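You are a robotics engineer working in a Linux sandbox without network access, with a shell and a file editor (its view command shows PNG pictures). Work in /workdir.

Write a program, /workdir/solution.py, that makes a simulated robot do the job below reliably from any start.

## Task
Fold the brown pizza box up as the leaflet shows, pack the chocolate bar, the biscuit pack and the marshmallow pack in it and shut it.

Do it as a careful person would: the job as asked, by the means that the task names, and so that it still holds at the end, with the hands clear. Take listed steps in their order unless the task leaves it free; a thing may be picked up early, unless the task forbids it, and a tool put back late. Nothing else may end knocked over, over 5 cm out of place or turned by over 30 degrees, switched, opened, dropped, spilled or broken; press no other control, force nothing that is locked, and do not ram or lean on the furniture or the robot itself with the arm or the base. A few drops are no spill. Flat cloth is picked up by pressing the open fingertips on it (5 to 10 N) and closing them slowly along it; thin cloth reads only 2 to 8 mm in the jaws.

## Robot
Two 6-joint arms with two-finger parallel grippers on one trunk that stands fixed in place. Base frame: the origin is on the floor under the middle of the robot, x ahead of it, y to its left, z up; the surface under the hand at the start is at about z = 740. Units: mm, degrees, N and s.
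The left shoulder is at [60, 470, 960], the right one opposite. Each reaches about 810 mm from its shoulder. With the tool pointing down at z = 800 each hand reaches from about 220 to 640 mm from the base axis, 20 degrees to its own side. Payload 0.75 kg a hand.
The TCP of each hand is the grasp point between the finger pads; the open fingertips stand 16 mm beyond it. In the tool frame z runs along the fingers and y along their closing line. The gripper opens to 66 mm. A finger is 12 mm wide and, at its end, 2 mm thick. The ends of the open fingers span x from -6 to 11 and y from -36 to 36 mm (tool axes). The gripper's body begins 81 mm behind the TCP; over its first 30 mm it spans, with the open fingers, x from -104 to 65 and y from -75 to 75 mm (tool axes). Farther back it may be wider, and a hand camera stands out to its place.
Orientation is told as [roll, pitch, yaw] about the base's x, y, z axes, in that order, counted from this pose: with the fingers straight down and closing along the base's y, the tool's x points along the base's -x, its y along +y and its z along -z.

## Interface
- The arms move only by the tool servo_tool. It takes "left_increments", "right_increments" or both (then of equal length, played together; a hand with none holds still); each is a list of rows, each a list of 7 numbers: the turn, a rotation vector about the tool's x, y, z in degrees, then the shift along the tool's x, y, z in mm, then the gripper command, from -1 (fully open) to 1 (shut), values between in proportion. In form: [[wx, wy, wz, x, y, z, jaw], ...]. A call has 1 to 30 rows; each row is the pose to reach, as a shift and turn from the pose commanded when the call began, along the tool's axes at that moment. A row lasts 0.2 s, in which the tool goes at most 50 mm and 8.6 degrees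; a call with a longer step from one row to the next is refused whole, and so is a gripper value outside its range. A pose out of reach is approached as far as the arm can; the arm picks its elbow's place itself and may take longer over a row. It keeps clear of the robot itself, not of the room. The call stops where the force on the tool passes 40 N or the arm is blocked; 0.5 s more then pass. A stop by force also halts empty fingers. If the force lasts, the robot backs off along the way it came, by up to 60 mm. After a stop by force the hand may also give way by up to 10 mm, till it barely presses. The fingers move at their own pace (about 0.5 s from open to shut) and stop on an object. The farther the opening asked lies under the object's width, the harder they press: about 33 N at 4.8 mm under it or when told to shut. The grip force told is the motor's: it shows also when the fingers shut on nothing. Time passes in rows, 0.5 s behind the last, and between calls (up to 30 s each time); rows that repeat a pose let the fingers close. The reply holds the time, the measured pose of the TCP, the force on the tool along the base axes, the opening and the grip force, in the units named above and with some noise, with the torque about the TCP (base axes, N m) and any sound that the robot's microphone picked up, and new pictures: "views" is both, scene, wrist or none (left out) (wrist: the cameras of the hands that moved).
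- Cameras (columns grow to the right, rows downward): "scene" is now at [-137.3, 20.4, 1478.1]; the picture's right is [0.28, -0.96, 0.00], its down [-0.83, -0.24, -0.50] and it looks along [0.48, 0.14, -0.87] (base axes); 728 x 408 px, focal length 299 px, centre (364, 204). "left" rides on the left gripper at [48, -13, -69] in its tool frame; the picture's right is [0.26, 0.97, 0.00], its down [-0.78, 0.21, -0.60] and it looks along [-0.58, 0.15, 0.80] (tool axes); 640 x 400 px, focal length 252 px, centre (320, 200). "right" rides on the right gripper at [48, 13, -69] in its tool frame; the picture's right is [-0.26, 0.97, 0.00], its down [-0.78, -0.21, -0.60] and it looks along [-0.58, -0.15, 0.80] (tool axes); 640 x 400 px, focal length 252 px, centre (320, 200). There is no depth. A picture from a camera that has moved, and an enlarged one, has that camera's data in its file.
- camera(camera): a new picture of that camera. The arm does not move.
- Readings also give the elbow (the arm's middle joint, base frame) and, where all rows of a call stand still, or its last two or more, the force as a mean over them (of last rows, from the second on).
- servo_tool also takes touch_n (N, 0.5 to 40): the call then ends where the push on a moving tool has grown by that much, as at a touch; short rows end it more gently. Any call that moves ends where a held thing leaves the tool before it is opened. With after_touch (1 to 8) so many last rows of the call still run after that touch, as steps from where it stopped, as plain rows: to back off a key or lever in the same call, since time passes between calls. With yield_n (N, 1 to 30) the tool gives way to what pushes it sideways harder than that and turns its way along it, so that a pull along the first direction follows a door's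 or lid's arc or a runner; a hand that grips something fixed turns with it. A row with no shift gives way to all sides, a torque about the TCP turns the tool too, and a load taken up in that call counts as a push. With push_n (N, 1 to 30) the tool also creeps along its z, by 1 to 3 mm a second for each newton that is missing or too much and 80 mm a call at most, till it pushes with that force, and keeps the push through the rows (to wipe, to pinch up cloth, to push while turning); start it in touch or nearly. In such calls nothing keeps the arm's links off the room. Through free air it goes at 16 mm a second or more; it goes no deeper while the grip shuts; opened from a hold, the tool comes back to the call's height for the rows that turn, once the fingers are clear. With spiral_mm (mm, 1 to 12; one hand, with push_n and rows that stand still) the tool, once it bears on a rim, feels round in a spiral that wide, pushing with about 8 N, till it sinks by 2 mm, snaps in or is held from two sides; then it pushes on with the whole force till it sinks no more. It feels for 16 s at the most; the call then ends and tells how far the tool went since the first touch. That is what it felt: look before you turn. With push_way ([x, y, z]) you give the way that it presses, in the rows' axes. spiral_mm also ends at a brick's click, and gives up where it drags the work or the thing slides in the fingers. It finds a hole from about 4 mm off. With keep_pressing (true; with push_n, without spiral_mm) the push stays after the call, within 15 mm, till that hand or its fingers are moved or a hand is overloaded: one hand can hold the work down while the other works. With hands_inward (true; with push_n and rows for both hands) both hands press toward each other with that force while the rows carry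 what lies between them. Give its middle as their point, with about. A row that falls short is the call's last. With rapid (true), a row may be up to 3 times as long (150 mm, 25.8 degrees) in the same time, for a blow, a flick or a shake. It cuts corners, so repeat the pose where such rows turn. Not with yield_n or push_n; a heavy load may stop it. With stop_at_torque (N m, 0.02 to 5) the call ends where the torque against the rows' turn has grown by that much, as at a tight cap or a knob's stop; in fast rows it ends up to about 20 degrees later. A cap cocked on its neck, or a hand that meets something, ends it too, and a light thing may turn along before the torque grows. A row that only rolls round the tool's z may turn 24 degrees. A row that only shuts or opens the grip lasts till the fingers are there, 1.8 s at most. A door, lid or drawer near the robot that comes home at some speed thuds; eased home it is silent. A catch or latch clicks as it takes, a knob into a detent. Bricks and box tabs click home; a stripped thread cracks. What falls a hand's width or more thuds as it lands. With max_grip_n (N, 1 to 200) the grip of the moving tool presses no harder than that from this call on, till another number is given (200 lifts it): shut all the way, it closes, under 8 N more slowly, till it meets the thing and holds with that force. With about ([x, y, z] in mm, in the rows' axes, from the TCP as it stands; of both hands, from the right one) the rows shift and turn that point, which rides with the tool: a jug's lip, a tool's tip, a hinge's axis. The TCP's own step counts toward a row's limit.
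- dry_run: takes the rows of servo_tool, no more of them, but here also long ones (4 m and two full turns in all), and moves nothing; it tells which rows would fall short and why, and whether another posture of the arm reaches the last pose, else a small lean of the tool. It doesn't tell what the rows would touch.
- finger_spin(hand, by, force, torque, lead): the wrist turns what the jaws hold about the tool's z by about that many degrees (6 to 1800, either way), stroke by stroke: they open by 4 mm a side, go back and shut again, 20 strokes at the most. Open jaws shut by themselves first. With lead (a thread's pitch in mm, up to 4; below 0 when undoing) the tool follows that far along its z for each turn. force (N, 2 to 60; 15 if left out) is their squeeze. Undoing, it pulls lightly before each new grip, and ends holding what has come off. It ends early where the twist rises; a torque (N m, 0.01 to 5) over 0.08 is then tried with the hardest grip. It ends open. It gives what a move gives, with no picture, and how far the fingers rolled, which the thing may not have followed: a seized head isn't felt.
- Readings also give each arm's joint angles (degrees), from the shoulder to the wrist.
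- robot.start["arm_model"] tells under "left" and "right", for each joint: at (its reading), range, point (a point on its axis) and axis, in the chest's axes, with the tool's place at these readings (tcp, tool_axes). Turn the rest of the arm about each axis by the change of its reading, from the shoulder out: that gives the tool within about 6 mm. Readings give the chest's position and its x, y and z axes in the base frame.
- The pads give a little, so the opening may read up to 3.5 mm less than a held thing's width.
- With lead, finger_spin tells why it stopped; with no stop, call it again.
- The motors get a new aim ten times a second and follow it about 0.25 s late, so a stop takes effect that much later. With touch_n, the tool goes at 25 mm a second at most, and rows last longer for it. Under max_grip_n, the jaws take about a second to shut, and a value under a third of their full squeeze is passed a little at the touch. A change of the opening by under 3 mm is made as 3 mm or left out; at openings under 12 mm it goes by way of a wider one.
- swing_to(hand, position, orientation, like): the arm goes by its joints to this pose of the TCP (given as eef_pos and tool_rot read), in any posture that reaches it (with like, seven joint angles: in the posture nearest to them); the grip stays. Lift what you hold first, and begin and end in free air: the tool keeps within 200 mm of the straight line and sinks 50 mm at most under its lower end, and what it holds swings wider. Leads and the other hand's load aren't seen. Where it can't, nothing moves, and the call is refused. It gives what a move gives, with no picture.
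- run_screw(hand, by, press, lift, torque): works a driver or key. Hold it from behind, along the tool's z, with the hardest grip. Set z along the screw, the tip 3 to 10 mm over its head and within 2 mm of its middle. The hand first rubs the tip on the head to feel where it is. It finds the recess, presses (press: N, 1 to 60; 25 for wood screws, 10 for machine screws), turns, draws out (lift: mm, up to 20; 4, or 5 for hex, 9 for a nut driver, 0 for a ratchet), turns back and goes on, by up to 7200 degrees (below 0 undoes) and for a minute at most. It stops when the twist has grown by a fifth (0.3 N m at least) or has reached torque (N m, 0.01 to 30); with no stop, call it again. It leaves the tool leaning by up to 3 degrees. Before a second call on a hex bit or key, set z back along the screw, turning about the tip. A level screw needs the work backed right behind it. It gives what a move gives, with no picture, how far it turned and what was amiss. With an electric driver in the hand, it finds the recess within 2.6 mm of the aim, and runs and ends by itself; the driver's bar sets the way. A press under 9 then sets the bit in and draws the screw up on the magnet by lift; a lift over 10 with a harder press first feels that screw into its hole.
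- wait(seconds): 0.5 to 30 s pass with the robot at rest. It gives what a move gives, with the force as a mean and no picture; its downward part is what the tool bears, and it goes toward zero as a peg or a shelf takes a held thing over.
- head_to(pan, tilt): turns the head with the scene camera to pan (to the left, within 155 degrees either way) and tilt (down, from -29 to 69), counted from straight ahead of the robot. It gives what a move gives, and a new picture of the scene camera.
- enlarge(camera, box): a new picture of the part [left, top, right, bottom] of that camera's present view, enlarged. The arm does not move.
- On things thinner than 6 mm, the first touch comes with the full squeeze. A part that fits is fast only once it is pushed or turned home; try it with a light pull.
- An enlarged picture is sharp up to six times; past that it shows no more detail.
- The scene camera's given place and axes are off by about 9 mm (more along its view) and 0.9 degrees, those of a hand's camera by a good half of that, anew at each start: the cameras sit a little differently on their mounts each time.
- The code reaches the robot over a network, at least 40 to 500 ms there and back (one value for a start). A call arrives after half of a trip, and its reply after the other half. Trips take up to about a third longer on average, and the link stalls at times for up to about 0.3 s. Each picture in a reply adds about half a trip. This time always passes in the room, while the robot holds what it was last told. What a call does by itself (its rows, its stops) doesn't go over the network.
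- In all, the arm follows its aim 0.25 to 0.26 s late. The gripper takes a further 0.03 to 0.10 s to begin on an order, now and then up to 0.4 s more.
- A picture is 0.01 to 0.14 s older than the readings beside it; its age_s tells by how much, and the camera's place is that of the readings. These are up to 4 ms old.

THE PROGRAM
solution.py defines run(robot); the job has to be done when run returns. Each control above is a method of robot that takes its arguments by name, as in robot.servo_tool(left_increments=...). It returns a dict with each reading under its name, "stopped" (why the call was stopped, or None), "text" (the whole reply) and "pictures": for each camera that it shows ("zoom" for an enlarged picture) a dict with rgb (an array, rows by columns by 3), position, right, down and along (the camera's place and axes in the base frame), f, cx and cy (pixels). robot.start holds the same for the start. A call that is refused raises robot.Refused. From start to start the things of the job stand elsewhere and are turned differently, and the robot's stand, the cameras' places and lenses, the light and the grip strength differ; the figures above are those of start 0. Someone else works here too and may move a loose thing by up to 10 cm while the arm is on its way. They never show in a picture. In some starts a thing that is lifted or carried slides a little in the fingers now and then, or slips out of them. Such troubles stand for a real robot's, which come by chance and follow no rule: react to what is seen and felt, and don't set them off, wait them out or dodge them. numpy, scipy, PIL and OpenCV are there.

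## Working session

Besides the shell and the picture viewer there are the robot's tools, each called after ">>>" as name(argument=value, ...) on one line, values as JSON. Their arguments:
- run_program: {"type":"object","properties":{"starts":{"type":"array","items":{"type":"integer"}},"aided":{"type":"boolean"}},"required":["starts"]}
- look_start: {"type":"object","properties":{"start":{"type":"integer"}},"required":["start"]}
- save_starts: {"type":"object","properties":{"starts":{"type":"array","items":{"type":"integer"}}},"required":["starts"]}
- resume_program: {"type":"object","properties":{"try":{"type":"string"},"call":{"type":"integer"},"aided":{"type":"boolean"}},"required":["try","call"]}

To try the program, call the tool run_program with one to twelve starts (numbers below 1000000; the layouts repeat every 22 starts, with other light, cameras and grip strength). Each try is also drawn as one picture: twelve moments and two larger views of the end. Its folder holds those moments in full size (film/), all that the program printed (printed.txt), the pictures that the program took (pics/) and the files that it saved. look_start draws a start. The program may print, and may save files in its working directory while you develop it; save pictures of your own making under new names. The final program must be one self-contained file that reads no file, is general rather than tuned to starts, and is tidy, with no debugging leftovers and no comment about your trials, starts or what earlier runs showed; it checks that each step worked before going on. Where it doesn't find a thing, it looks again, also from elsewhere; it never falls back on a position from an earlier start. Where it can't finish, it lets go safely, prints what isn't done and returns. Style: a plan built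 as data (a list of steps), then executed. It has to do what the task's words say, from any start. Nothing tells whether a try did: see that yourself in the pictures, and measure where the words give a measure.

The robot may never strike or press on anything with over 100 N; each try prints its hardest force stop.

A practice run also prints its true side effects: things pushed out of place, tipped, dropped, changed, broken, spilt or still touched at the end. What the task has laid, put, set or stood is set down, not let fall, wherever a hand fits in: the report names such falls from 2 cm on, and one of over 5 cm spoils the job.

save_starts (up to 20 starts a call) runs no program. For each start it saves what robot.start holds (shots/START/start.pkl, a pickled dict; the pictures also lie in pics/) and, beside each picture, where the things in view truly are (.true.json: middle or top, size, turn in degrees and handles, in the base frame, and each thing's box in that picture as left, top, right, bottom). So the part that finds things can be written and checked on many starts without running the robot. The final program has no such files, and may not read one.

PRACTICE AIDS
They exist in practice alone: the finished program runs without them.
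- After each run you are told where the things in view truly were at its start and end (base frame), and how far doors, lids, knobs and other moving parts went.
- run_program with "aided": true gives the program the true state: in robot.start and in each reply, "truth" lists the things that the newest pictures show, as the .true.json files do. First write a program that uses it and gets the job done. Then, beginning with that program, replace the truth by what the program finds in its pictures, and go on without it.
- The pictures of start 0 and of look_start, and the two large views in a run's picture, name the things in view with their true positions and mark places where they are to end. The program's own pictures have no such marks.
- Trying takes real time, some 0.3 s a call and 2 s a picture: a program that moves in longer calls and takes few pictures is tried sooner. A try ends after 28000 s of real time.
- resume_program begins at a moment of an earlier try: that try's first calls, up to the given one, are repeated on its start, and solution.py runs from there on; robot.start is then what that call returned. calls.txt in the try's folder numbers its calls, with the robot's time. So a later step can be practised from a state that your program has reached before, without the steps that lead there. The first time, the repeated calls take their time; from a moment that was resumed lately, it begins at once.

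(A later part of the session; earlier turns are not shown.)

```bash
cd /workdir && cat src/d_eye.py
```

```text
# --------------------------------------------------------------------------------------------- seeing

BROWN, GREY = (.16, -.27), (0, .02)                     # the card and the robot's plate: logs of red and blue over green


class View:
    """A picture with its camera's data (a hand camera's in the tool frame) and the readings of the arms."""

    def __init__(self, camera, picture, reply, gains):
        self.camera, self.rgb = camera, np.asarray(picture['rgb'])
        self.size = np.array(self.rgb.shape[1::-1])
        self.f, self.centre = picture['f'], np.array([picture['cx'], picture['cy']]) - .5
        self.p = np.array(picture['position'], float)
        self.C = Rotation.from_matrix(np.c_[picture['right'], picture['down'], picture['along']]).as_matrix()
        self.q = {hand: joints_of(hand, *read_pose(reply, hand)) for hand in HANDS}
        self.widths = {hand: reply[hand + '_grip_width'] for hand in HANDS}
        self.open = camera in HANDS and self.widths[camera] > 65.3
        if camera in HANDS:
            p, R = read_pose(reply, camera)
            self.p, self.C = R.T @ (self.p - p), R.T @ self.C
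        self.hidden = np.zeros(2 * self.size[::-1], np.uint8)
        self.develop(gains)

    def develop(self, gains):
        self.smooth = cv2.GaussianBlur(np.float32(self.rgb * gains), (0, 0), .8) + 6
        red, self.green, blue = cv2.split(self.smooth)
        self.redness, self.blueness = np.log(red / self.green), np.log(blue / self.green)
        self.brown = 2 * red - self.green - blue
        self.tone = np.clip(np.minimum(self.redness, -.04 - self.blueness) / .08, -1, 1)    # 1 on card, -1 off it

    def project(self, pose, points):
        d = (points - pose[0]) @ pose[1]
        return self.centre + self.f * d[..., :2] / np.maximum(d[..., 2:], 1)

    def normals(self, pose, points, ways):
        uv = self.project(pose, points)
        n = (self.project(pose, points + .2 * ways) - uv)[:, ::-1] * [1, -1]
        return uv, n / (np.linalg.norm(n, axis=1)[:, None] + 1e-9)

    @staticmethod
    def sample(image, uv):
        uv = np.float32(uv)
        return cv2.remap(image, uv[..., 0], uv[..., 1], cv2.INTER_LINEAR)

    def profiles(self, image, uv, n, steps):
        line = uv[:, None] + n[:, None] * steps[:, None]
        return np.mean([self.sample(image, line + o * n[:, None, ::-1] * [1, -1]) for o in (-1.5, 0, 1.5)], 0)

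    def silhouette(self, pose, hulls):
        """Convex pieces as this camera should see them, drawn at twice the picture's size."""
        mask = np.zeros(2 * self.size[::-1], np.uint8)
        for Q in hulls:
            depth = (Q - pose[0]) @ pose[1][:, 2] - 20
            a, b = np.nonzero((depth[:, None] > 0) & (depth <= 0))
            Q = np.vstack([Q[depth > 0], Q[a] + (Q[b] - Q[a]) * (depth[a] / (depth[a] - depth[b]))[:, None]])
            if len(Q) > 2:
                cv2.fillConvexPoly(mask, cv2.convexHull(np.int32(self.project(pose, Q) * 8 + 2)), 1, shift=2)
        return mask

    def card_edges(self, pose, frames, reach):
        """Matches the outline of the blank with steps from card to table: samples, normals, places found."""
        mask, points = self.silhouette(pose, card_hulls(frames)), place(frames, EDGE_PANEL, EDGE_POINT)
        uv, n = self.normals(pose, points, place(frames, EDGE_PANEL, EDGE_POINT + EDGE_WAY) - points)

        def covered(d, mask=mask):
            at = np.clip(np.round((uv + n * d) * 2 + .5), 0, 2 * self.size - 1).astype(int)
            return mask[at[:, 1], at[:, 0]] > 0
        n *= np.where(covered(3), -1, 1)[:, None]
        seen = np.nonzero(((points - pose[0]) @ pose[1][:, 2] > 30) & (uv > 6).all(1) & (uv < self.size - 7).all(1)
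                          & covered(-2) & ~(covered(1) | covered(3) | covered(5) | covered(0, self.hidden)))[0]
        uv, n, self.expected = uv[seen], n[seen], len(seen)
        if not len(seen):
            return seen, n, uv
        steps = np.arange(-reach - 4, reach + 4.1, .5)
        tone = self.profiles(self.tone, uv, n, steps)
        total, k, rows = np.cumsum(tone, 1), np.arange(8, len(steps) - 8), np.arange(len(seen))
        score = np.minimum(total[:, k - 1] - total[:, k - 8], total[:, k] - total[:, k + 7]) / 7
        score *= (tone[:, k] > 0) & (tone[:, k + 1] <= 0)
        best = np.argmax((score > .2) * (1.5 - abs(steps[k]) / reach + .3 * score), 1)
        uv = uv + n * steps[k[best], None]
        fall = -np.diff(self.profiles(self.brown, uv, n, np.arange(-4, 3.1, .5)))
        fall = np.maximum(fall - .4 * fall.max(1)[:, None], 0) + 1e-6
        uv += n * (fall @ np.arange(-3.75, 3, .5) / fall.sum(1))[:, None]
        found = (score[rows, best] > .2) & (self.sample(self.hidden, 2 * uv[None])[0] == 0)
        return seen[found], n[found], uv[found]

    def finger_normals(self, mount):
        uv, n = self.normals(mount, FINGER_POINT, FINGER_WAY)
        return uv, n * np.sign(((uv - self.project(mount, FINGER_INSIDE)) * n).sum(1))[:, None]

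    def finger_edges(self, mount, reach=4):
        uv, n = self.finger_normals(mount)
        steps = np.arange(-reach - 1, reach + 1.1, .25)
        light = self.profiles(self.green, uv, n, steps)
        rise = light[:, 8:] - light[:, :-8]
        weight = np.maximum(rise - .6 * rise.max(1)[:, None], 0)
        shift = (weight * steps[4:-4]).sum(1) / (weight.sum(1) + 1e-9)
        found = np.nonzero(rise.max(1) > 25)[0]
        return found, n[found], (uv + n * shift[:, None])[found]

    def find_fingers(self):
        """The shift of the camera on its mount at which the open fingertips are where the picture has them."""
        n = self.finger_normals((self.p, self.C))[1]
        grid = np.stack(np.meshgrid(*[np.arange(-r, r + .1) for r in (12, 11, 18)]), -1).reshape(-1, 1, 3)
        uv = self.project((self.p, self.C), FINGER_POINT - grid)
        light = np.log(self.green)
        contrast = np.clip(self.sample(light, uv + 2.5 * n) - self.sample(light, uv - 2.5 * n), -.6, .6)
        return grid[contrast.mean(1).argmax(), 0]


class Eye:
    """One running estimate, with its covariance, of all that the pictures tell.

    It holds the scene camera's error, each arm's joint offsets and camera mount, the pose of the box
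    and the angle of each crease.
    """
    ERROR = {'scene': np.arange(0, 6), 'left': np.arange(6, 18), 'right': np.arange(18, 30)}
    BOX, ANGLES = np.arange(30, 33), np.arange(33, 33 + len(NAMES))

    def __init__(self):
        arm = [1.2, .7, .7, 2, 2, 2, 4, 4, 7, .4, .4, .4]
        spread = np.array([6, 6, 12, .7, .7, .7] + 2 * arm + [.01] * (3 + len(NAMES)))
        self.x, self.P = np.zeros(len(spread)), np.diag(spread ** 2)
        self.mounted, self.limp, self.gains = set(), set(), {camera: np.ones(3) for camera in self.ERROR}
        self.carried = []

    def see(self, camera, picture, reply):
        return View(camera, picture, reply, self.gains[camera])

    def balance(self, view, hulls, colour):
        """Takes the colour cast out of a camera's pictures, by a thing whose colour is known."""
        light = np.log(view.rgb[view.silhouette(self.camera(view), hulls)[::2, ::2] > 0] + 1.)
        if len(light) > 500:
            self.gains[view.camera] = np.exp([colour[0], 0, colour[1]] - np.median(light - light[:, 1:2], 0))
            view.develop(self.gains[view.camera])

    def state(self):
        return self.x.copy(), self.P.copy(), set(self.mounted)

    def restore(self, state):
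        self.x, self.P, self.mounted = (part.copy() for part in state)

    def offsets(self, hand):
        return self.x[self.ERROR[hand][:6]]

    def box(self, x=None):
        cx, cy, yaw = (self.x if x is None else x)[self.BOX]
        return np.array([cx, cy, TABLE]), turn(Z * yaw)

    def box_hulls(self):
        origin, B = self.box()
        return [hull @ B.T + origin for hull in card_hulls(panel_frames(self.x[self.ANGLES]))]

    def index(self, name):
        return self.ANGLES[NAMES.index(name)]

    def angle(self, name):
        return self.x[self.index(name)]

    def doubt(self, name):
        return self.P[self.index(name), self.index(name)] ** .5

    def expect(self, name, angle, spread):
        self.forget([self.index(name)], [angle], [spread])

    def forget(self, indices, values, spreads):
        self.x[indices], self.P[indices], self.P[:, indices] = values, 0, 0
        self.P[indices, indices] = np.square(spreads)

    def loosen(self, shift, yaw):
        """Allows for the box, and the panels that hang in the air, having moved."""
        self.P[self.BOX, self.BOX] += np.square([shift, shift, yaw])
        for name in self.limp:
            self.P[self.index(name), self.index(name)] += 25

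    def slacken(self, hand):
        """Allows for an arm's joint offsets having changed with its posture."""
        joints = self.ERROR[hand][:6]
        self.P[joints, joints] += np.square([.15, .15, .15, .4, .4, .4])

    def mount(self, view, x):
        e = x[self.ERROR[view.camera]]
        return view.p + e[6:9], turn(e[9:]) @ view.C

    def camera(self, view, x=None):
        """Where the camera of a view truly is, in the base frame."""
        x = self.x if x is None else x
        e = x[self.ERROR[view.camera]]
        if view.camera == 'scene':
            return view.p + view.C @ e[:3], view.C @ turn(e[3:])
        (p, R), (pm, C) = chain(view.camera, view.q[view.camera] + e[:6])[:2], self.mount(view, x)
        return p + R @ pm, R @ C

    def scene(self, view, x):
        """The camera in the box frame and the panels' frames; x ends with this picture's own small error."""
        (p, C), (origin, B) = self.camera(view, x), self.box(x)
        return (B.T @ (p + x[-6:-3] - origin), B.T @ turn(x[-3:]) @ C), panel_frames(x[self.ANGLES])

    def hide_arms(self, view):
        hulls = [hull for hand in HANDS for k, hull in enumerate(arm_hulls(hand, view.q[hand] + self.offsets(hand), view.widths[hand]))
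                 if hand != view.camera or k < 2] + [PLATE_HULL] + self.carried
        view.hidden = cv2.dilate(view.silhouette(self.camera(view), hulls), np.ones((17, 17)))

    def update(self, view, reaches=(14, 8, 4, 3)):
        """Fits the estimate to a picture; gives the share of the box's outline that matches."""
        if view.open and view.camera not in self.mounted:
            self.forget(self.ERROR[view.camera][6:9], view.find_fingers(), [2, 2, 3])
            self.mounted.add(view.camera)
        self.hide_arms(view)
        own = np.array([.3] * 3 + [.1] * 3) * (1 if view.camera in HANDS else .1)
        prior = np.r_[self.x, np.zeros(6)]
        known = np.diag(np.r_[self.x * 0, own ** -2])
        known[:-6, :-6] = np.linalg.inv(self.P)
        x, free = prior.copy(), np.r_[self.ERROR[view.camera], self.BOX, self.ANGLES, -6:0]
        for reach in reaches:
            seen, normal, goal = view.card_edges(*self.scene(view, x), reach)
            tips = view.finger_edges(self.mount(view, x)) if view.open else None

            def misses(x):
                pose, frames = self.scene(view, x)
                miss = ((view.project(pose, place(frames, EDGE_PANEL[seen], EDGE_POINT[seen])) - goal) * normal).sum(1)
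                if tips:
                    uv = view.project(self.mount(view, x), FINGER_POINT[tips[0]])
                    miss = np.r_[miss, ((uv - tips[2]) * tips[1]).sum(1)]
                return miss
            start, first = x, misses(x)
            J = np.zeros((len(first), len(x)))
            for i in free:
                J[:, i] = (misses(x + .01 * np.eye(len(x))[i]) - first) / .01
            for scale in np.geomspace(reach / 2, max(reach / 6, .7), 5):
                miss = first + J @ (x - start)
                weight = (1 + (miss / scale) ** 2) ** -2 / (6.3 * scale)
                A = known + J.T @ (J * weight[:, None])
                x = x - np.linalg.solve(A, J.T @ (weight * miss) + known @ (x - prior))
        self.x, self.P = x[:-6], np.linalg.inv(A)[:-6, :-6]
        share = (abs(miss[:len(seen)]) < 1.5).sum() / max(10, view.expected)
        self.share = share  # DEV
        self.last = view, x, goal, miss[:len(seen)]  # DEV
        return share

    def calibrate(self, views):
        """Fits pictures from the two hands in turn, three times over; gives their shares, a column for each hand."""
        spread = self.P.copy()
        for k, view in enumerate(views):
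            if k < 2:
                self.balance(view, self.box_hulls(), BROWN)
            view.develop(self.gains[view.camera])
            self.update(view, (14, 8, 4, 3) if k > 1 else (36, 24, 14, 8, 4, 3))
        for order in (-1, 1):
            self.P = spread.copy()
            shares = [self.update(view) for view in views[::order]]
        return np.reshape(shares, (-1, 2))

    def flutes(self, view, name, angles):
        """The angle, among these, at which the panel's cut edge shows its flutes best; None if it shows at none."""
        ends = np.c_[CUT_EDGES[name], [CARD / 2] * 2]
        points = np.linspace(*ends, int(np.linalg.norm(ends[1] - ends[0])))
        light, x, ripple = np.log(view.smooth.sum(2)), np.r_[self.x, np.zeros(6)], []
        for x[self.index(name)] in angles:
            pose, frames = self.scene(view, x)
            uv = view.project(pose, place(frames, [NAMES.index(name)] * len(points), points))[None]
            line, seen = view.sample(light, uv)[0], view.sample(view.hidden, 2 * uv)[0] == 0
            swing = np.minimum(abs(line - cv2.blur(line, (1, 9))[:, 0]), .2)
            ripple.append((swing * seen).sum() / max(seen.sum(), 20))
        ripple = np.array(ripple)
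        weight = np.maximum(ripple - .6 * ripple.max(), 0) * (abs(angles - angles[ripple.argmax()]) < 8)
        self.ripple = ripple  # DEV
        if ripple.max() > max(.055, 4 * np.median(ripple)):
            return weight @ angles / weight.sum()

    def overlap(self, view, x):
        """How much of the box's outline, as it should be seen, is filled with card."""
        pose, frames = self.scene(view, np.r_[x, np.zeros(6)])
        return (view.tone * (view.silhouette(pose, card_hulls(frames)) > view.hidden)[::2, ::2]).sum()

    def search(self, view, names, shift):
        """Tries the box in many places and these creases at many angles, for a start from which a fit succeeds."""
        self.hide_arms(view)
        steps = [([self.index(name)], np.arange(*SWING.get(name, (-5, 125)), 5.)[:, None], 0) for name in names]
        if {'back', 'lid'} <= set(names):
            steps.insert(0, ([self.index('back'), self.index('lid')], np.mgrid[0:91:10, -10:91:10].reshape(2, -1).T, 0))
        steps += [([i], np.linspace(-span, span, 13)[:, None], 1) for i, span in zip(self.BOX, (shift, shift, shift / 4))]
        for _ in range(3):
            for i, values, relative in steps:
                tries = np.tile(self.x, (len(values) + 1, 1))
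                tries[1:, i] = values + relative * self.x[i]
                self.x = max(tries, key=lambda x: self.overlap(view, x) - view.f / 2400 * abs(x[i] - self.x[i]).sum())
        for name in names:
            self.expect(name, self.angle(name), max(5, self.doubt(name)))

    def table_map(self, view, image, height=0., cell=4.):
        """A picture laid on the table: rows along the base's x from 100, columns along y from -600."""
        x, y = np.meshgrid(np.arange(100, 900, cell), np.arange(-600, 600, cell), indexing='ij')
        return view.sample(image, view.project(self.camera(view), np.dstack([x, y, x * 0 + TABLE + height])))

    def find_box(self, view, turns):
        """Seeks the box all over the table, folded as it is thought to be and turned by these angles; gives the fit, up to 1."""
        self.hide_arms(view)
        card = (view.redness > 0) & (view.redness < .33) & (view.blueness < -.1) & (view.blueness > -.55)
        seen = self.table_map(view, np.float32((card * 1. - (view.redness < -.1)) * (view.hidden[::2, ::2] == 0)), CARD)
        lens, hulls = self.camera(view)[0] - self.box()[0] - CARD * Z, card_hulls(panel_frames(self.x[self.ANGLES]))
        best = (-np.inf,)
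        for yaw in self.x[self.BOX[2]] + turns:
            shape = np.zeros((201, 201), np.uint8)
            for hull in hulls:
                rays = hull @ turn(Z * yaw).T - CARD * Z - lens
                shadow = lens[:2] - rays[:, :2] * lens[2] / rays[:, 2:]
                cv2.fillConvexPoly(shape, cv2.convexHull(np.int32(np.round(shadow[:, ::-1] / 4 + 100))), 1)
            kernel = np.float32(2. * shape - cv2.dilate(shape, np.ones((9, 9))))
            score = cv2.filter2D(seen, -1, kernel, borderType=cv2.BORDER_CONSTANT) / abs(kernel).sum()
            row, column = np.unravel_index(score.argmax(), score.shape)
            best = max(best, (score.max(), 100 + 4 * row, -600 + 4 * column, yaw))
        self.forget(self.BOX, best[1:], [20, 20, 4])
        return best[0]

    def pack_colour(self, view, name, inside=False):
        """For each pixel on the table or inside the tray: 1 if it has the colour of that pack, -1 if that of the ground, else 0."""
        self.hide_arms(view)
        red, blue = view.redness - BROWN[0], view.blueness - BROWN[1]
        (low, high), (origin, B) = PACKS[name][1], self.box()
        if inside:
            ground = abs(blue - red) < .1
            shown = view.silhouette(self.camera(view), [block((-89, -89, 54), (89, 89, 54)) @ B.T + origin]) > 0
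        else:
            ground = (red < -.14) & (red + blue < 0)
            shown = cv2.dilate(view.silhouette(self.camera(view), self.box_hulls()), np.ones((7, 7))) == 0
        colour = np.where(ground, -1, (low < blue - red) & (blue - red < high) & (red > -.12))
        return np.float32(colour * (shown > view.hidden)[::2, ::2])

    def seek_pack(self, view, name, inside=False):
        """The place that is most like that pack: x, y, yaw."""
        seen, best = self.table_map(view, self.pack_colour(view, name, inside), 12), (-np.inf,)
        grid = np.dstack(np.mgrid[-24:25, -24:25]) * 4.
        for yaw in range(0, 180, 6):
            beyond = (abs(grid @ turn(Z * yaw)[:2, :2]) - np.array(PACKS[name][0][:2]) / 2).max(2)
            within, around = beyond < 0, (beyond > 10) & (beyond < 26)
            score = cv2.filter2D(seen, -1, np.float32(2 * within / within.sum() - around / around.sum()), borderType=cv2.BORDER_CONSTANT)
            row, column = np.unravel_index(score.argmax(), score.shape)
            best = max(best, (score.max(), 100 + 4 * row, -600 + 4 * column, yaw))
        return np.array(best[1:], float)

    def fit_pack(self, view, name, pose=None, inside=False):
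        """Shifts a pack's outline till it covers most of its colour; gives the pose and how well it fits, up to 1."""
        colour, camera = self.pack_colour(view, name, inside), self.camera(view)
        pose = self.seek_pack(view, name, inside) if pose is None else pose

        def cover(pose):
            mask = (view.silhouette(camera, [pack_hull(name, pose, CARD * inside)]) > view.hidden)[::2, ::2]
            return colour[mask].sum(), mask.sum()
        for step in (12, 8, 5, 3, 3, 2, 1, 1, .5):
            for way in (turn(Z * pose[2]) * [1, 1, .7]).T:
                pose = max((pose + k * step * way for k in (0, -1, 1)), key=lambda pose: cover(pose)[0])
        return pose, cover(pose)[0] / max(cover(pose)[1], 250)
```

```bash
cd /workdir && sed -n 1,400p src/f_job.py
```

```text
# ---------------------------------------------------------------------------------------- the handwork

HOME = {'left': np.array([300., 380, 1000]), 'right': np.array([300., -400, 1050])}
OTHER = {'left': 'right', 'right': 'left'}
REST = np.zeros(3)
STATION = np.array([418., -44, 182])                    # where both arms reach all of the box: x, y, yaw
HEAD = (0, 55), (18, 52), (-15, 60)                     # pan and tilt from which the head looks, in turn
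GRASP = 11.                                             # how deep a panel is pinched
BITE = 13.                                              # how far below its top a pack is gripped
PRIED = 18.                                             # the angle at which a panel stays after it has been pried up
STRADDLE = 35.                                          # the opening with which the fingers span the flap's crease
# The way of the flap into the box: the lid's slope, the flap's angle and the fingertip's place on it; rows to get there.
TUCK = [((66.5, 80, 27), 12), ((68, 92, 27), 14), ((69.5, 103, 27), 16), ((74, 103, 26), 10),
        ((77, 103, 25), 5), ((80, 103, 25), 5), ((83, 103, 24), 5)]


def strain(hand, p, R):
    """How awkward a pose is for an arm: under 1 where it is well within reach."""
    q = joints_of(hand, p, R)
    reach = np.linalg.norm(p - HAND * R[:, 2] - SHOULDER[hand])
    body = GRIPPER[hand] @ R.T + p
    plate = np.minimum(PLATE[0] - body[:, 0], PLATE[1] - body[:, 2]).max()
    return max((reach - 520) / 65, (q[1] + 40) / 27, (abs(q[3]) - 90) / 60, (abs(q[5]) - 110) / 45, (abs(q[4] - 70) - 25) / 28,
               1.5 + plate / 20, 1.5 + (TABLE - body[:, 2].min()) / 20)


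def apart(points, hand, goal):
    """How far some points keep from the body of a gripper."""
    points = (points - goal.p) @ goal.R
    return min(np.maximum(part[0] - points, points - part[-1]).max(1).min() for part in BLOCKS[hand])


def body(hand, goal):
    return SKIN[hand] @ goal.R.T + goal.p


def low_corner(R):
    """The place on a fingertip's edge that comes down first, along the tool's x."""
    return 2.5 - 8.5 * np.clip(8 * R[2, 0], -1, 1)


def standoff(R, finger, normal, depth):
    """How far the low corner of a pad is from an upright panel that this finger touches, reaching so deep."""
    corners = np.array([[x + flare * h - low_corner(R), finger * thick * (2 + .4 * h), -h]
                        for x, flare in ((-6, -.3), (11, .3)) for thick in (0, 1) for h in (0, -depth / R[2, 2])])
    return -(corners @ R.T @ normal).min()


class Crease:
    """A level crease in the box frame: a point of it, the way its flat panel lies, the panel's length,
    and how far from upright a tool that pinches the panel has room to roll."""

    def __init__(self, name, point, out, length, most_roll=40):
        self.name, self.point, self.out, self.length = name, np.array([*point, CARD / 2]), out, length
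        self.axis, self.most_roll = np.cross(out, Z), most_roll

    def turned(self, angle):
        return turn(self.axis * angle)

    def spot(self, angle, radius, outside=0.):
        """A point that turns with the panel, that far from the crease and that far off its middle plane."""
        return self.point + self.turned(angle) @ (radius * self.out - outside * Z)


class Job:
    def __init__(self, robot):
        self.eye = Eye()
        self.arms = Arms(robot, self.eye)
        self.overview = self.view = None

    # ----- poses in the box frame

    def at(self, point, R, finger=0., width=None, push=None, free=False):
        """The goal that puts a fingertip at a point; finger is its place along the closing line."""
        origin, B = self.eye.box()
        return Goal(origin + B @ (point - R @ [low_corner(R), finger, TIP_Z]), B @ R, width,
                    None if push is None else B @ push, free)

    def home(self, hand):
        toward = unit((HOME[hand] - SHOULDER[hand]) * [1, 1, 0])
        return Goal(HOME[hand], frame(-Z, np.cross(Z, toward)), None, REST, free=True)

    def lifted(self, hand, height):
        goal = self.arms.goal[hand]
        return Goal(goal.p + Z * max(0, TABLE + height - goal.p[2]), push=REST)

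    def relaxed(self, hand, opening):
        """The goal at which a hand stops pressing and opens by so much, without moving."""
        return Goal(*self.arms.pose(hand), min(OPEN, self.arms.width(hand) + opening), REST)

    # ----- looking

    def take_in(self, camera, picture, search=None, **options):
        """Fits the estimate to a picture; gives the share of the box's outline that matches."""
        if DEV.fake: return 1  # DEV
        DEV.keep(self, camera, picture, dict(options, search=search))  # DEV
        self.view = self.eye.see(camera, picture, self.arms.reply)
        if search:
            self.eye.search(self.view, *search)
        share = self.eye.update(self.view, **options)
        DEV.draw(self)  # DEV
        return share

    def turn_head(self, pan, tilt):
        reply = self.arms.call('head_to', pan=pan, tilt=tilt)
        self.overview = self.eye.see('scene', reply['pictures']['scene'], reply)

    def zoom(self, points):
        """An enlarged picture from the head of the part of the room around these points."""
        view = self.overview
        uv = view.project(self.eye.camera(view), points)
        half = min(.49, ((np.ptp(uv, axis=0) / 2 + 10) / view.size).max()) * view.size
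        middle = np.clip((uv.min(0) + uv.max(0)) / 2, half, view.size - half)
        return self.arms.call('enlarge', camera='scene', box=[int(v) for v in np.r_[middle - half, middle + half]])['pictures']['zoom']

    def look_from_head(self, names, shift):
        picture = self.zoom(np.vstack(self.eye.box_hulls()))
        return self.take_in('scene', picture, names and (names, shift), reaches=(24, 14, 8, 4, 3))

    def seek_box(self, turns, names, before, share=0.):
        """Seeks the box all over the table, if need be with the head turned otherwise, for a better fit than it has."""
        best = share, self.eye.state()
        for pan, tilt in HEAD:
            self.eye.restore(before)
            self.turn_head(pan, tilt)
            self.eye.find_box(self.overview, turns)
            share = self.look_from_head([*self.eye.limp, *names], 12)
            DEV.state(self, 'sought')  # DEV
            if share > best[0]:
                best = share, self.eye.state()
            if best[0] > .45:
                return self.eye.restore(best[1])
        self.eye.restore(before)
        raise Failed('the box is not to be seen')

    def recheck(self, *names):
        """Follows the box, and the creases named, in a picture from the head; gives how far it has moved."""
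        before, pose = self.eye.state(), self.eye.x[Eye.BOX]
        self.eye.loosen(6, 1.5)
        share = self.look_from_head(names, 24)
        if share < .6:
            self.seek_box(np.arange(-45, 46, 3), names, before, share)
        return np.linalg.norm((self.eye.x[Eye.BOX] - pose) * [1, 1, 3])

    def glance(self, hand):
        """Follows the box in a picture from the head, and in the one that the last move brought from this hand."""
        picture = self.arms.reply['pictures'][hand]
        if self.recheck() > 25:
            raise Failed('the box has moved')
        before = self.eye.state()
        self.eye.slacken(hand)
        pose = self.arms.pose(hand)[0]  # DEV
        if self.take_in(hand, picture) < .6:
            DEV.log('poor hand fit', round(self.eye.share, 2))  # DEV
            self.eye.restore(before)
        if np.linalg.norm(self.arms.pose(hand)[0] - pose) > 2: DEV.log('hand off', hand, self.eye.box()[1].T @ (self.arms.pose(hand)[0] - pose), round(self.eye.share, 2))  # DEV

    def gauge(self, name, low=40, high=130):
        """The angle of a standing panel, by its cut edge in the last picture; where that does not show, the estimate."""
        if DEV.fake: return self.eye.angle(name)  # DEV
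        angle = self.eye.flutes(self.view, name, np.arange(low, high, 1.))
        DEV.log('gauge', name, angle and round(angle, 1), round(self.eye.ripple.max(), 2), round(self.eye.angle(name), 1), DEV.true(name))  # DEV
        if angle is not None:
            self.eye.expect(name, angle, 3)
        return self.eye.angle(name)

    # ----- getting ready

    def survey(self):
        """Finds the flat blank."""
        self.arms.move({hand: [self.lifted(hand, 260), self.home(hand), Goal(width=OPEN)] for hand in HANDS})
        if DEV.fake: return self.turn_head(0, 55), self.eye.forget(Eye.BOX, DEV.fake, [1, 1, 1])  # DEV
        self.eye.x[Eye.BOX] = STATION
        self.turn_head(*HEAD[0])
        self.eye.balance(self.overview, [PLATE_HULL], GREY)
        self.seek_box(np.arange(-180, 180, 3), [], self.eye.state())
        self.eye.balance(self.view, self.eye.box_hulls(), BROWN)

    def calibrate(self):
        """Each hand looks at the flat blank in several postures, which tells where it truly is."""
        (origin, B), before, views = self.eye.box(), self.eye.state(), []
        for veer, lean, roll, height in ((0, 30, 0, 130), (40, 35, -30, 110), (-40, 35, 30, 110), (0, 25, 70, 90), (0, 25, -70, 90)):
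            paths = {}
            for hand, spot in (('left', -130 * Y), ('right', 190 * Y)):
                spot = np.maximum(origin + B @ spot, [STATION[0], -np.inf, 0])
                toward = turn(Z * veer) @ unit((spot - SHOULDER[hand]) * [1, 1, 0])
                R = turn(np.cross(toward, Z) * lean) @ frame(-Z, np.cross(Z, toward)) @ turn(Z * roll)
                sight = R @ [-.3, 0, 1]
                paths[hand] = [Goal(spot + sight * height / sight[2] * [.5, .5, 1], R, OPEN, free=True), Goal()]
            reply = self.arms.move(paths, views='wrist')
            if DEV.fake: continue  # DEV
            for hand in HANDS: DEV.keep(self, hand, reply['pictures'][hand], {})  # DEV
            views += [self.eye.see(hand, reply['pictures'][hand], reply) for hand in HANDS]
        self.clear(*HANDS, height=200)
        if DEV.fake: return  # DEV
        shares = self.eye.calibrate(views)
        DEV.log('calibrated', np.int32(100 * shares.T).tolist(), *[self.eye.offsets(hand) for hand in HANDS])  # DEV
        if np.sort(shares, 0)[1].min() < .5 or self.recheck() > 5:
            self.eye.restore(before)
            raise Failed("the hands' pictures do not agree with the head's")

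    # ----- holding and pinching

    def tool(self, lean, toward, closing):
        """Tool axes (box frame): fingers leaning from straight down toward a level direction."""
        return frame(turn(np.cross(toward, Z) * lean) @ -Z, closing)

    def cost(self, hand, goals):
        """Under 1 if all these goals are within reach and clear of everything."""
        return max(max(strain(hand, goal.p, goal.R), 1.5 - self.room(hand, goal) / 16, .5) for goal in goals)

    def room(self, hand, goal):
        """How far the body of the gripper keeps from the card and from the other gripper."""
        (origin, B), other = self.eye.box(), self.arms.goal[OTHER[hand]]
        card = place(panel_frames(self.eye.x[Eye.ANGLES]), EDGE_PANEL, EDGE_POINT) @ B.T + origin
        return min(apart(card, hand, goal), apart(body(OTHER[hand], other), hand, goal) - 15,
                   apart(body(hand, goal), OTHER[hand], other) - 15)

    def go_over(self, hand, goal, height=150, check=False, **options):
        """Brings a hand through free air to a goal and trims it there; with check, sees that the box is still in place."""
        last = self.arms.goal[hand]
        if np.linalg.norm((goal.p - last.p)[:2]) < 15 and np.linalg.norm(turn_of(goal.R @ last.R.T)) < 10:
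            height = 0
        above = Goal(goal.p + Z * max(0, TABLE + height - goal.p[2]), goal.R, goal.width, REST, free=True)
        routes = [[self.lifted(hand, height), Goal(above.p + back * unit(HOME[hand] - above.p), goal.R, goal.width, REST, free=True), above]
                  for back in (0, 80, 160)]
        route = max(routes, key=lambda route: min(8, *[self.room(hand, row) for row in self.arms.rows(hand, route, 30, 12)[1:]]))
        self.arms.move({hand: route + [goal, Goal()]}, **options)
        self.arms.trim(hand)
        if check and self.recheck() > 25:
            raise Failed('the box has moved')

    def bear_down(self, hand, goal, force, start=2):
        """Sets a hand down and makes it press with that force."""
        near = [Goal(goal.p + start * Z, goal.R, goal.width, REST)] if start else []
        self.arms.move({hand: near + [Goal(goal.p, goal.R, goal.width, -force * Z), Goal(), Goal()]}, speed=6)
        self.press(hand, force)

    def press(self, hand, force):
        for _ in range(4):
            lack = force - self.arms.force(hand)[2]
            if abs(lack) < 2.5 or DEV.fake: break  # DEV
            if abs(lack) < 2.5:
                break
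            self.arms.move({hand: [Goal(push=self.arms.goal[hand].push - np.clip(1.3 * lack, -8, 9) * Z), Goal(), Goal()]})

    def hold(self, hand, point, toward, force=20., later=lambda goal: goal, width=OPEN):
        """Presses the box on the table with both open fingertips; later tells where a goal is yet to be taken."""
        tools = [turn(Z * veer * toward[1]) @ self.tool(lean, toward, s * np.cross(Z, toward))
                 for lean in (15, 22, 30, 38, 45) for s in (1, -1) for veer in (0, 25)]
        R = min(tools, key=lambda R: self.cost(hand, [self.at(point, R), later(self.at(point, R))])
                + (GRIPPER[hand] @ R.T @ toward).max() / 100 + (1 + R[2, 2]) + abs(R[0, 2]) / 4)
        self.go_over(hand, self.at(point + 15 * Z, R, width=width), check=True)
        self.bear_down(hand, self.at(point, R), force)
        DEV.hand(self, hand, f'hold {R[:, 2] * 10}')  # DEV

    def clear(self, *hands, height=170):
        self.arms.move({hand: [self.relaxed(hand, 0), self.lifted(hand, height), self.home(hand), Goal()] for hand in hands})
        for hand in hands:
            self.arms.trim(hand)

    def withdraw(self):
        """Lets go of whatever is held or pressed, and takes both hands clear."""
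        arms = self.arms
        for hand in HANDS:
            arms.take_over(hand, min(OPEN, arms.width(hand)))
            p, R = arms.pose(hand)
            if p[2] < TABLE + 220:
                wide = Goal(p + 6 * Z, width=OPEN if arms.width(hand) > .8 else None)
                arms.attempt({hand: [Goal(), self.relaxed(hand, 16), Goal(), wide, Goal(), Goal(), Goal(p - 30 * R[:, 2] + 40 * Z)]}, speed=14)
        arms.attempt({hand: [self.lifted(hand, 200), self.home(hand), Goal(width=OPEN)] for hand in HANDS})
        for hand in HANDS:
            arms.trim(hand)

    def drag(self, slack):
        """Slides the box to the station, unless it is that near, with the fingertips pressed on its floor and its flat lid."""
        arms, spots = self.arms, {'left': (np.array([0, 5 if self.eye.angle('right front ear') > 45 else -70, CARD]), Y, OPEN)}
        if self.eye.angle('back') < 15:
            winged = self.eye.angle('left wing') > 45
            spots['right'] = np.array([0 if winged else -25, 215, CARD]), -Y, 24 if winged else OPEN

        def way():
            off = STATION - self.eye.x[Eye.BOX]
            return np.r_[off[:2], wrap(off[2]) * (len(spots) - 1)]

        def along(goal, share=1.):
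            origin, T = self.eye.box()[0], turn(Z * share * way()[2])
            return Goal(origin + share * way() * [1, 1, 0] + T @ (goal.p - origin), T @ goal.R)

        def sliding(hand, share, first):
            """A fingertip that is pushed away from its shoulder digs in, so it is pressed less."""
            goal = along(arms.goal[hand], share)
            ahead = (goal.p - arms.goal[hand].p) / max(6, np.linalg.norm(goal.p - arms.goal[hand].p))
            push = pressing[hand] + 4 * ahead + 5 * max(0, ahead @ unit(goal.p - SHOULDER[hand])) * Z
            return Goal(goal.p, goal.R if first else None, push=push)
        for _ in range(4):
            if (abs(way()) < slack).all():
                return
            for hand, (point, toward, width) in spots.items():
                self.hold(hand, point, toward, 11, along, width)
            pressing = {hand: arms.goal[hand].push for hand in spots}
            for stroke in range(5):
                shares = np.linspace(0, 1, 3 + int(np.linalg.norm(way() * [1, 1, 4]) / 7))[1:]
                moved = arms.attempt({hand: [sliding(hand, share, stroke == 0) for share in shares] + [Goal()] for hand in spots})
                self.eye.forget(Eye.BOX, self.eye.x[Eye.BOX] + way() * (.8 if len(shares) > 5 else .4), [4, 4, 2])
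                if DEV.fake: self.eye.x[Eye.BOX] += way()  # DEV
                self.recheck()
                DEV.log('dragged', way(), *[np.int32(arms.force(hand)) for hand in spots], *[arms.goal[hand].p - arms.pose(hand)[0] for hand in spots])  # DEV
                if not moved or (abs(way()) < (5, 6, 1.5)).all():
                    break
                for hand in spots:                      # a hand that sticks is pressed less
                    lag = np.linalg.norm(arms.goal[hand].p - arms.pose(hand)[0])
                    pressing[hand] = pressing[hand] + Z * (lag > 12) * np.clip(arms.force(hand)[2] - 7, 0, 4)
            self.clear(*spots)
            self.recheck()
            DEV.state(self, 'dragged')  # DEV
        raise Failed('the box could not be brought within reach')

    def outer(self, crease, base, point, roll, width, command=None, push=None):
        """The goal that puts the finger on the outer side of a crease at a point, the tool rolled about it."""
        return self.at(point, crease.turned(roll) @ base, np.sign(base[:, 1] @ crease.out) * width / 2, command, push)

    def inner(self, crease, base, point, roll, width, command=None, push=None):
        return self.outer(crease, base, point, roll, -width, command, push)

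    def seat(self, hand, crease, base, pin):
        """Sets the open fingers down astride a flat panel, the inner one pinning the card and the outer one
        just clear of the table; gives the roll at which that is so."""
        arms, roll, idle = self.arms, -3.3, self.arms.torque(hand)
        self.bear_down(hand, self.inner(crease, base, pin, roll, OPEN), 20)
        while roll < 2:
            B = self.eye.box()[1]
            closing = B.T @ arms.pose(hand)[1][:, 1]
            drop = -OPEN * closing[2] * np.sign(closing @ crease.out)
            if drop < 2.6 and (idle - arms.torque(hand)) @ B @ crease.axis > .02 * max(8, arms.force(hand)[2]):
                break
            roll += max(.5, drop - 3)
            arms.move({hand: [self.inner(crease, base, pin, roll, OPEN), Goal()]})
        self.press(hand, 21)
        return roll

    def pry(self, hand, crease, base, inset):
        """Bends a flat panel up with one hand: one fingertip pins the card, the other lifts the panel's edge,
        with pauses in which the crease gives. Tells for how much of the stroke, up to 1, the edge was held."""
        arms, pin, width = self.arms, crease.point - inset * crease.out + CARD / 2 * Z, crease.length + inset

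        def goal(roll, command=None, push=None):
            return self.inner(crease, base, pin, roll, np.interp(roll, (20, 38), (width - 2, width - 5)), command, push)
        self.go_over(hand, self.inner(crease, base, pin + 25 * Z, 0, OPEN, OPEN), views='wrist')
        self.glance(hand)
        roll = self.seat(hand, crease, base, pin)
        DEV.hand(self, hand, f'seat {roll:.1f} {arms.goal[hand].push[2]:.0f}', crease.name)  # DEV
        arms.move({hand: [goal(roll, width - 18), Goal(), Goal(), Goal()]}, max_grip_n=13.5)
        stages = [roll + np.r_[-.8, -1.5, np.arange(-1.5, 7, .8)], *np.split(np.linspace(roll + 7.5, 21, 15), 3), np.r_[22.5:39:2, 38.5, 38.5]]
        push, held = arms.goal[hand].push, 0
        for rolls in stages:
            moved = arms.attempt({hand: [goal(roll, push=push * np.interp(roll, (21, 33), (1, .65))) for roll in rolls]})
            DEV.hand(self, hand, 'stage', crease.name)  # DEV
            if DEV.fake: arms.reply[hand + '_grasp_force'] = 9  # DEV
            if not moved or arms.grip(hand) < 2:
                break
            held += 1
            push = push + Z * (np.clip(arms.force(hand)[2] - 27, 0, 12) - (held == 1) * np.clip(19 - arms.force(hand)[2], 0, 6))
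        roll, width = rolls[-1], min(OPEN, arms.width(hand) + 4)
        arms.move({hand: [Goal(push=.4 * arms.goal[hand].push), self.relaxed(hand, 4), Goal(), self.inner(crease, base, pin + 25 * Z, roll, width),
                          self.inner(crease, base, pin + 25 * Z, roll - 8, OPEN, OPEN), self.inner(crease, base, pin + 25 * Z, 0, OPEN), Goal()]},
                  spin=5, views='wrist')
        arms.trim(hand)
        DEV.hand(self, hand, 'rolled', crease.name)  # DEV
        if held > 1:
            self.eye.expect(crease.name, min(30, self.eye.angle(crease.name) + (15 if held == len(stages) else 9)), 7)
        return held / len(stages)

    def pinch(self, hand, crease, base, rest):
        """Closes the jaws on a panel that stands open at an angle, rising with its edge; tells whether they hold it."""
        first, path, opening = crease.length * np.sin(np.radians(rest)) - min(5, rest / 5), [], None
        for angle in np.linspace(rest, 90, 12):
            overlap = np.interp(angle, (55, 88), (first, GRASP))
            width = overlap / np.tan(np.radians(angle)) + CARD / np.sin(np.radians(angle))
            tip = crease.spot(angle, crease.length, CARD / 2) - overlap * Z
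            path.append(self.outer(crease, base, tip, 0, width, opening, REST))
            opening = width - 3 if width > 9 else 0     # a row late, as the jaws answer sooner than the arm
        self.arms.move({hand: path[:1] + [Goal()] + path + [Goal(width=0), Goal()]}, speed=8, max_grip_n=200)
        DEV.hand(self, hand, 'pinched', crease.name)  # DEV
        return self.holds_card(hand)

    def holds_card(self, hand, most=9):
        return .8 < self.arms.width(hand) < most

    def take(self, hand, crease, base, inset=9.5, strokes=1):
        """Gets the edge of a panel between the fingers, upright; one that lies flat is first bent up by so many strokes."""
        rest = min(90, self.eye.angle(crease.name))
        for _ in range(4):
            if rest > 35:
                self.go_over(hand, self.at(crease.spot(rest, crease.length) + 25 * Z, base, width=OPEN), views='wrist')
            else:
                rest, done = PRIED, 0
                for _ in range(strokes + 2):
                    held = self.pry(hand, crease, base, inset)
                    done += 1 if held == 1 or done >= 1 else .34 * (held > .3)
```

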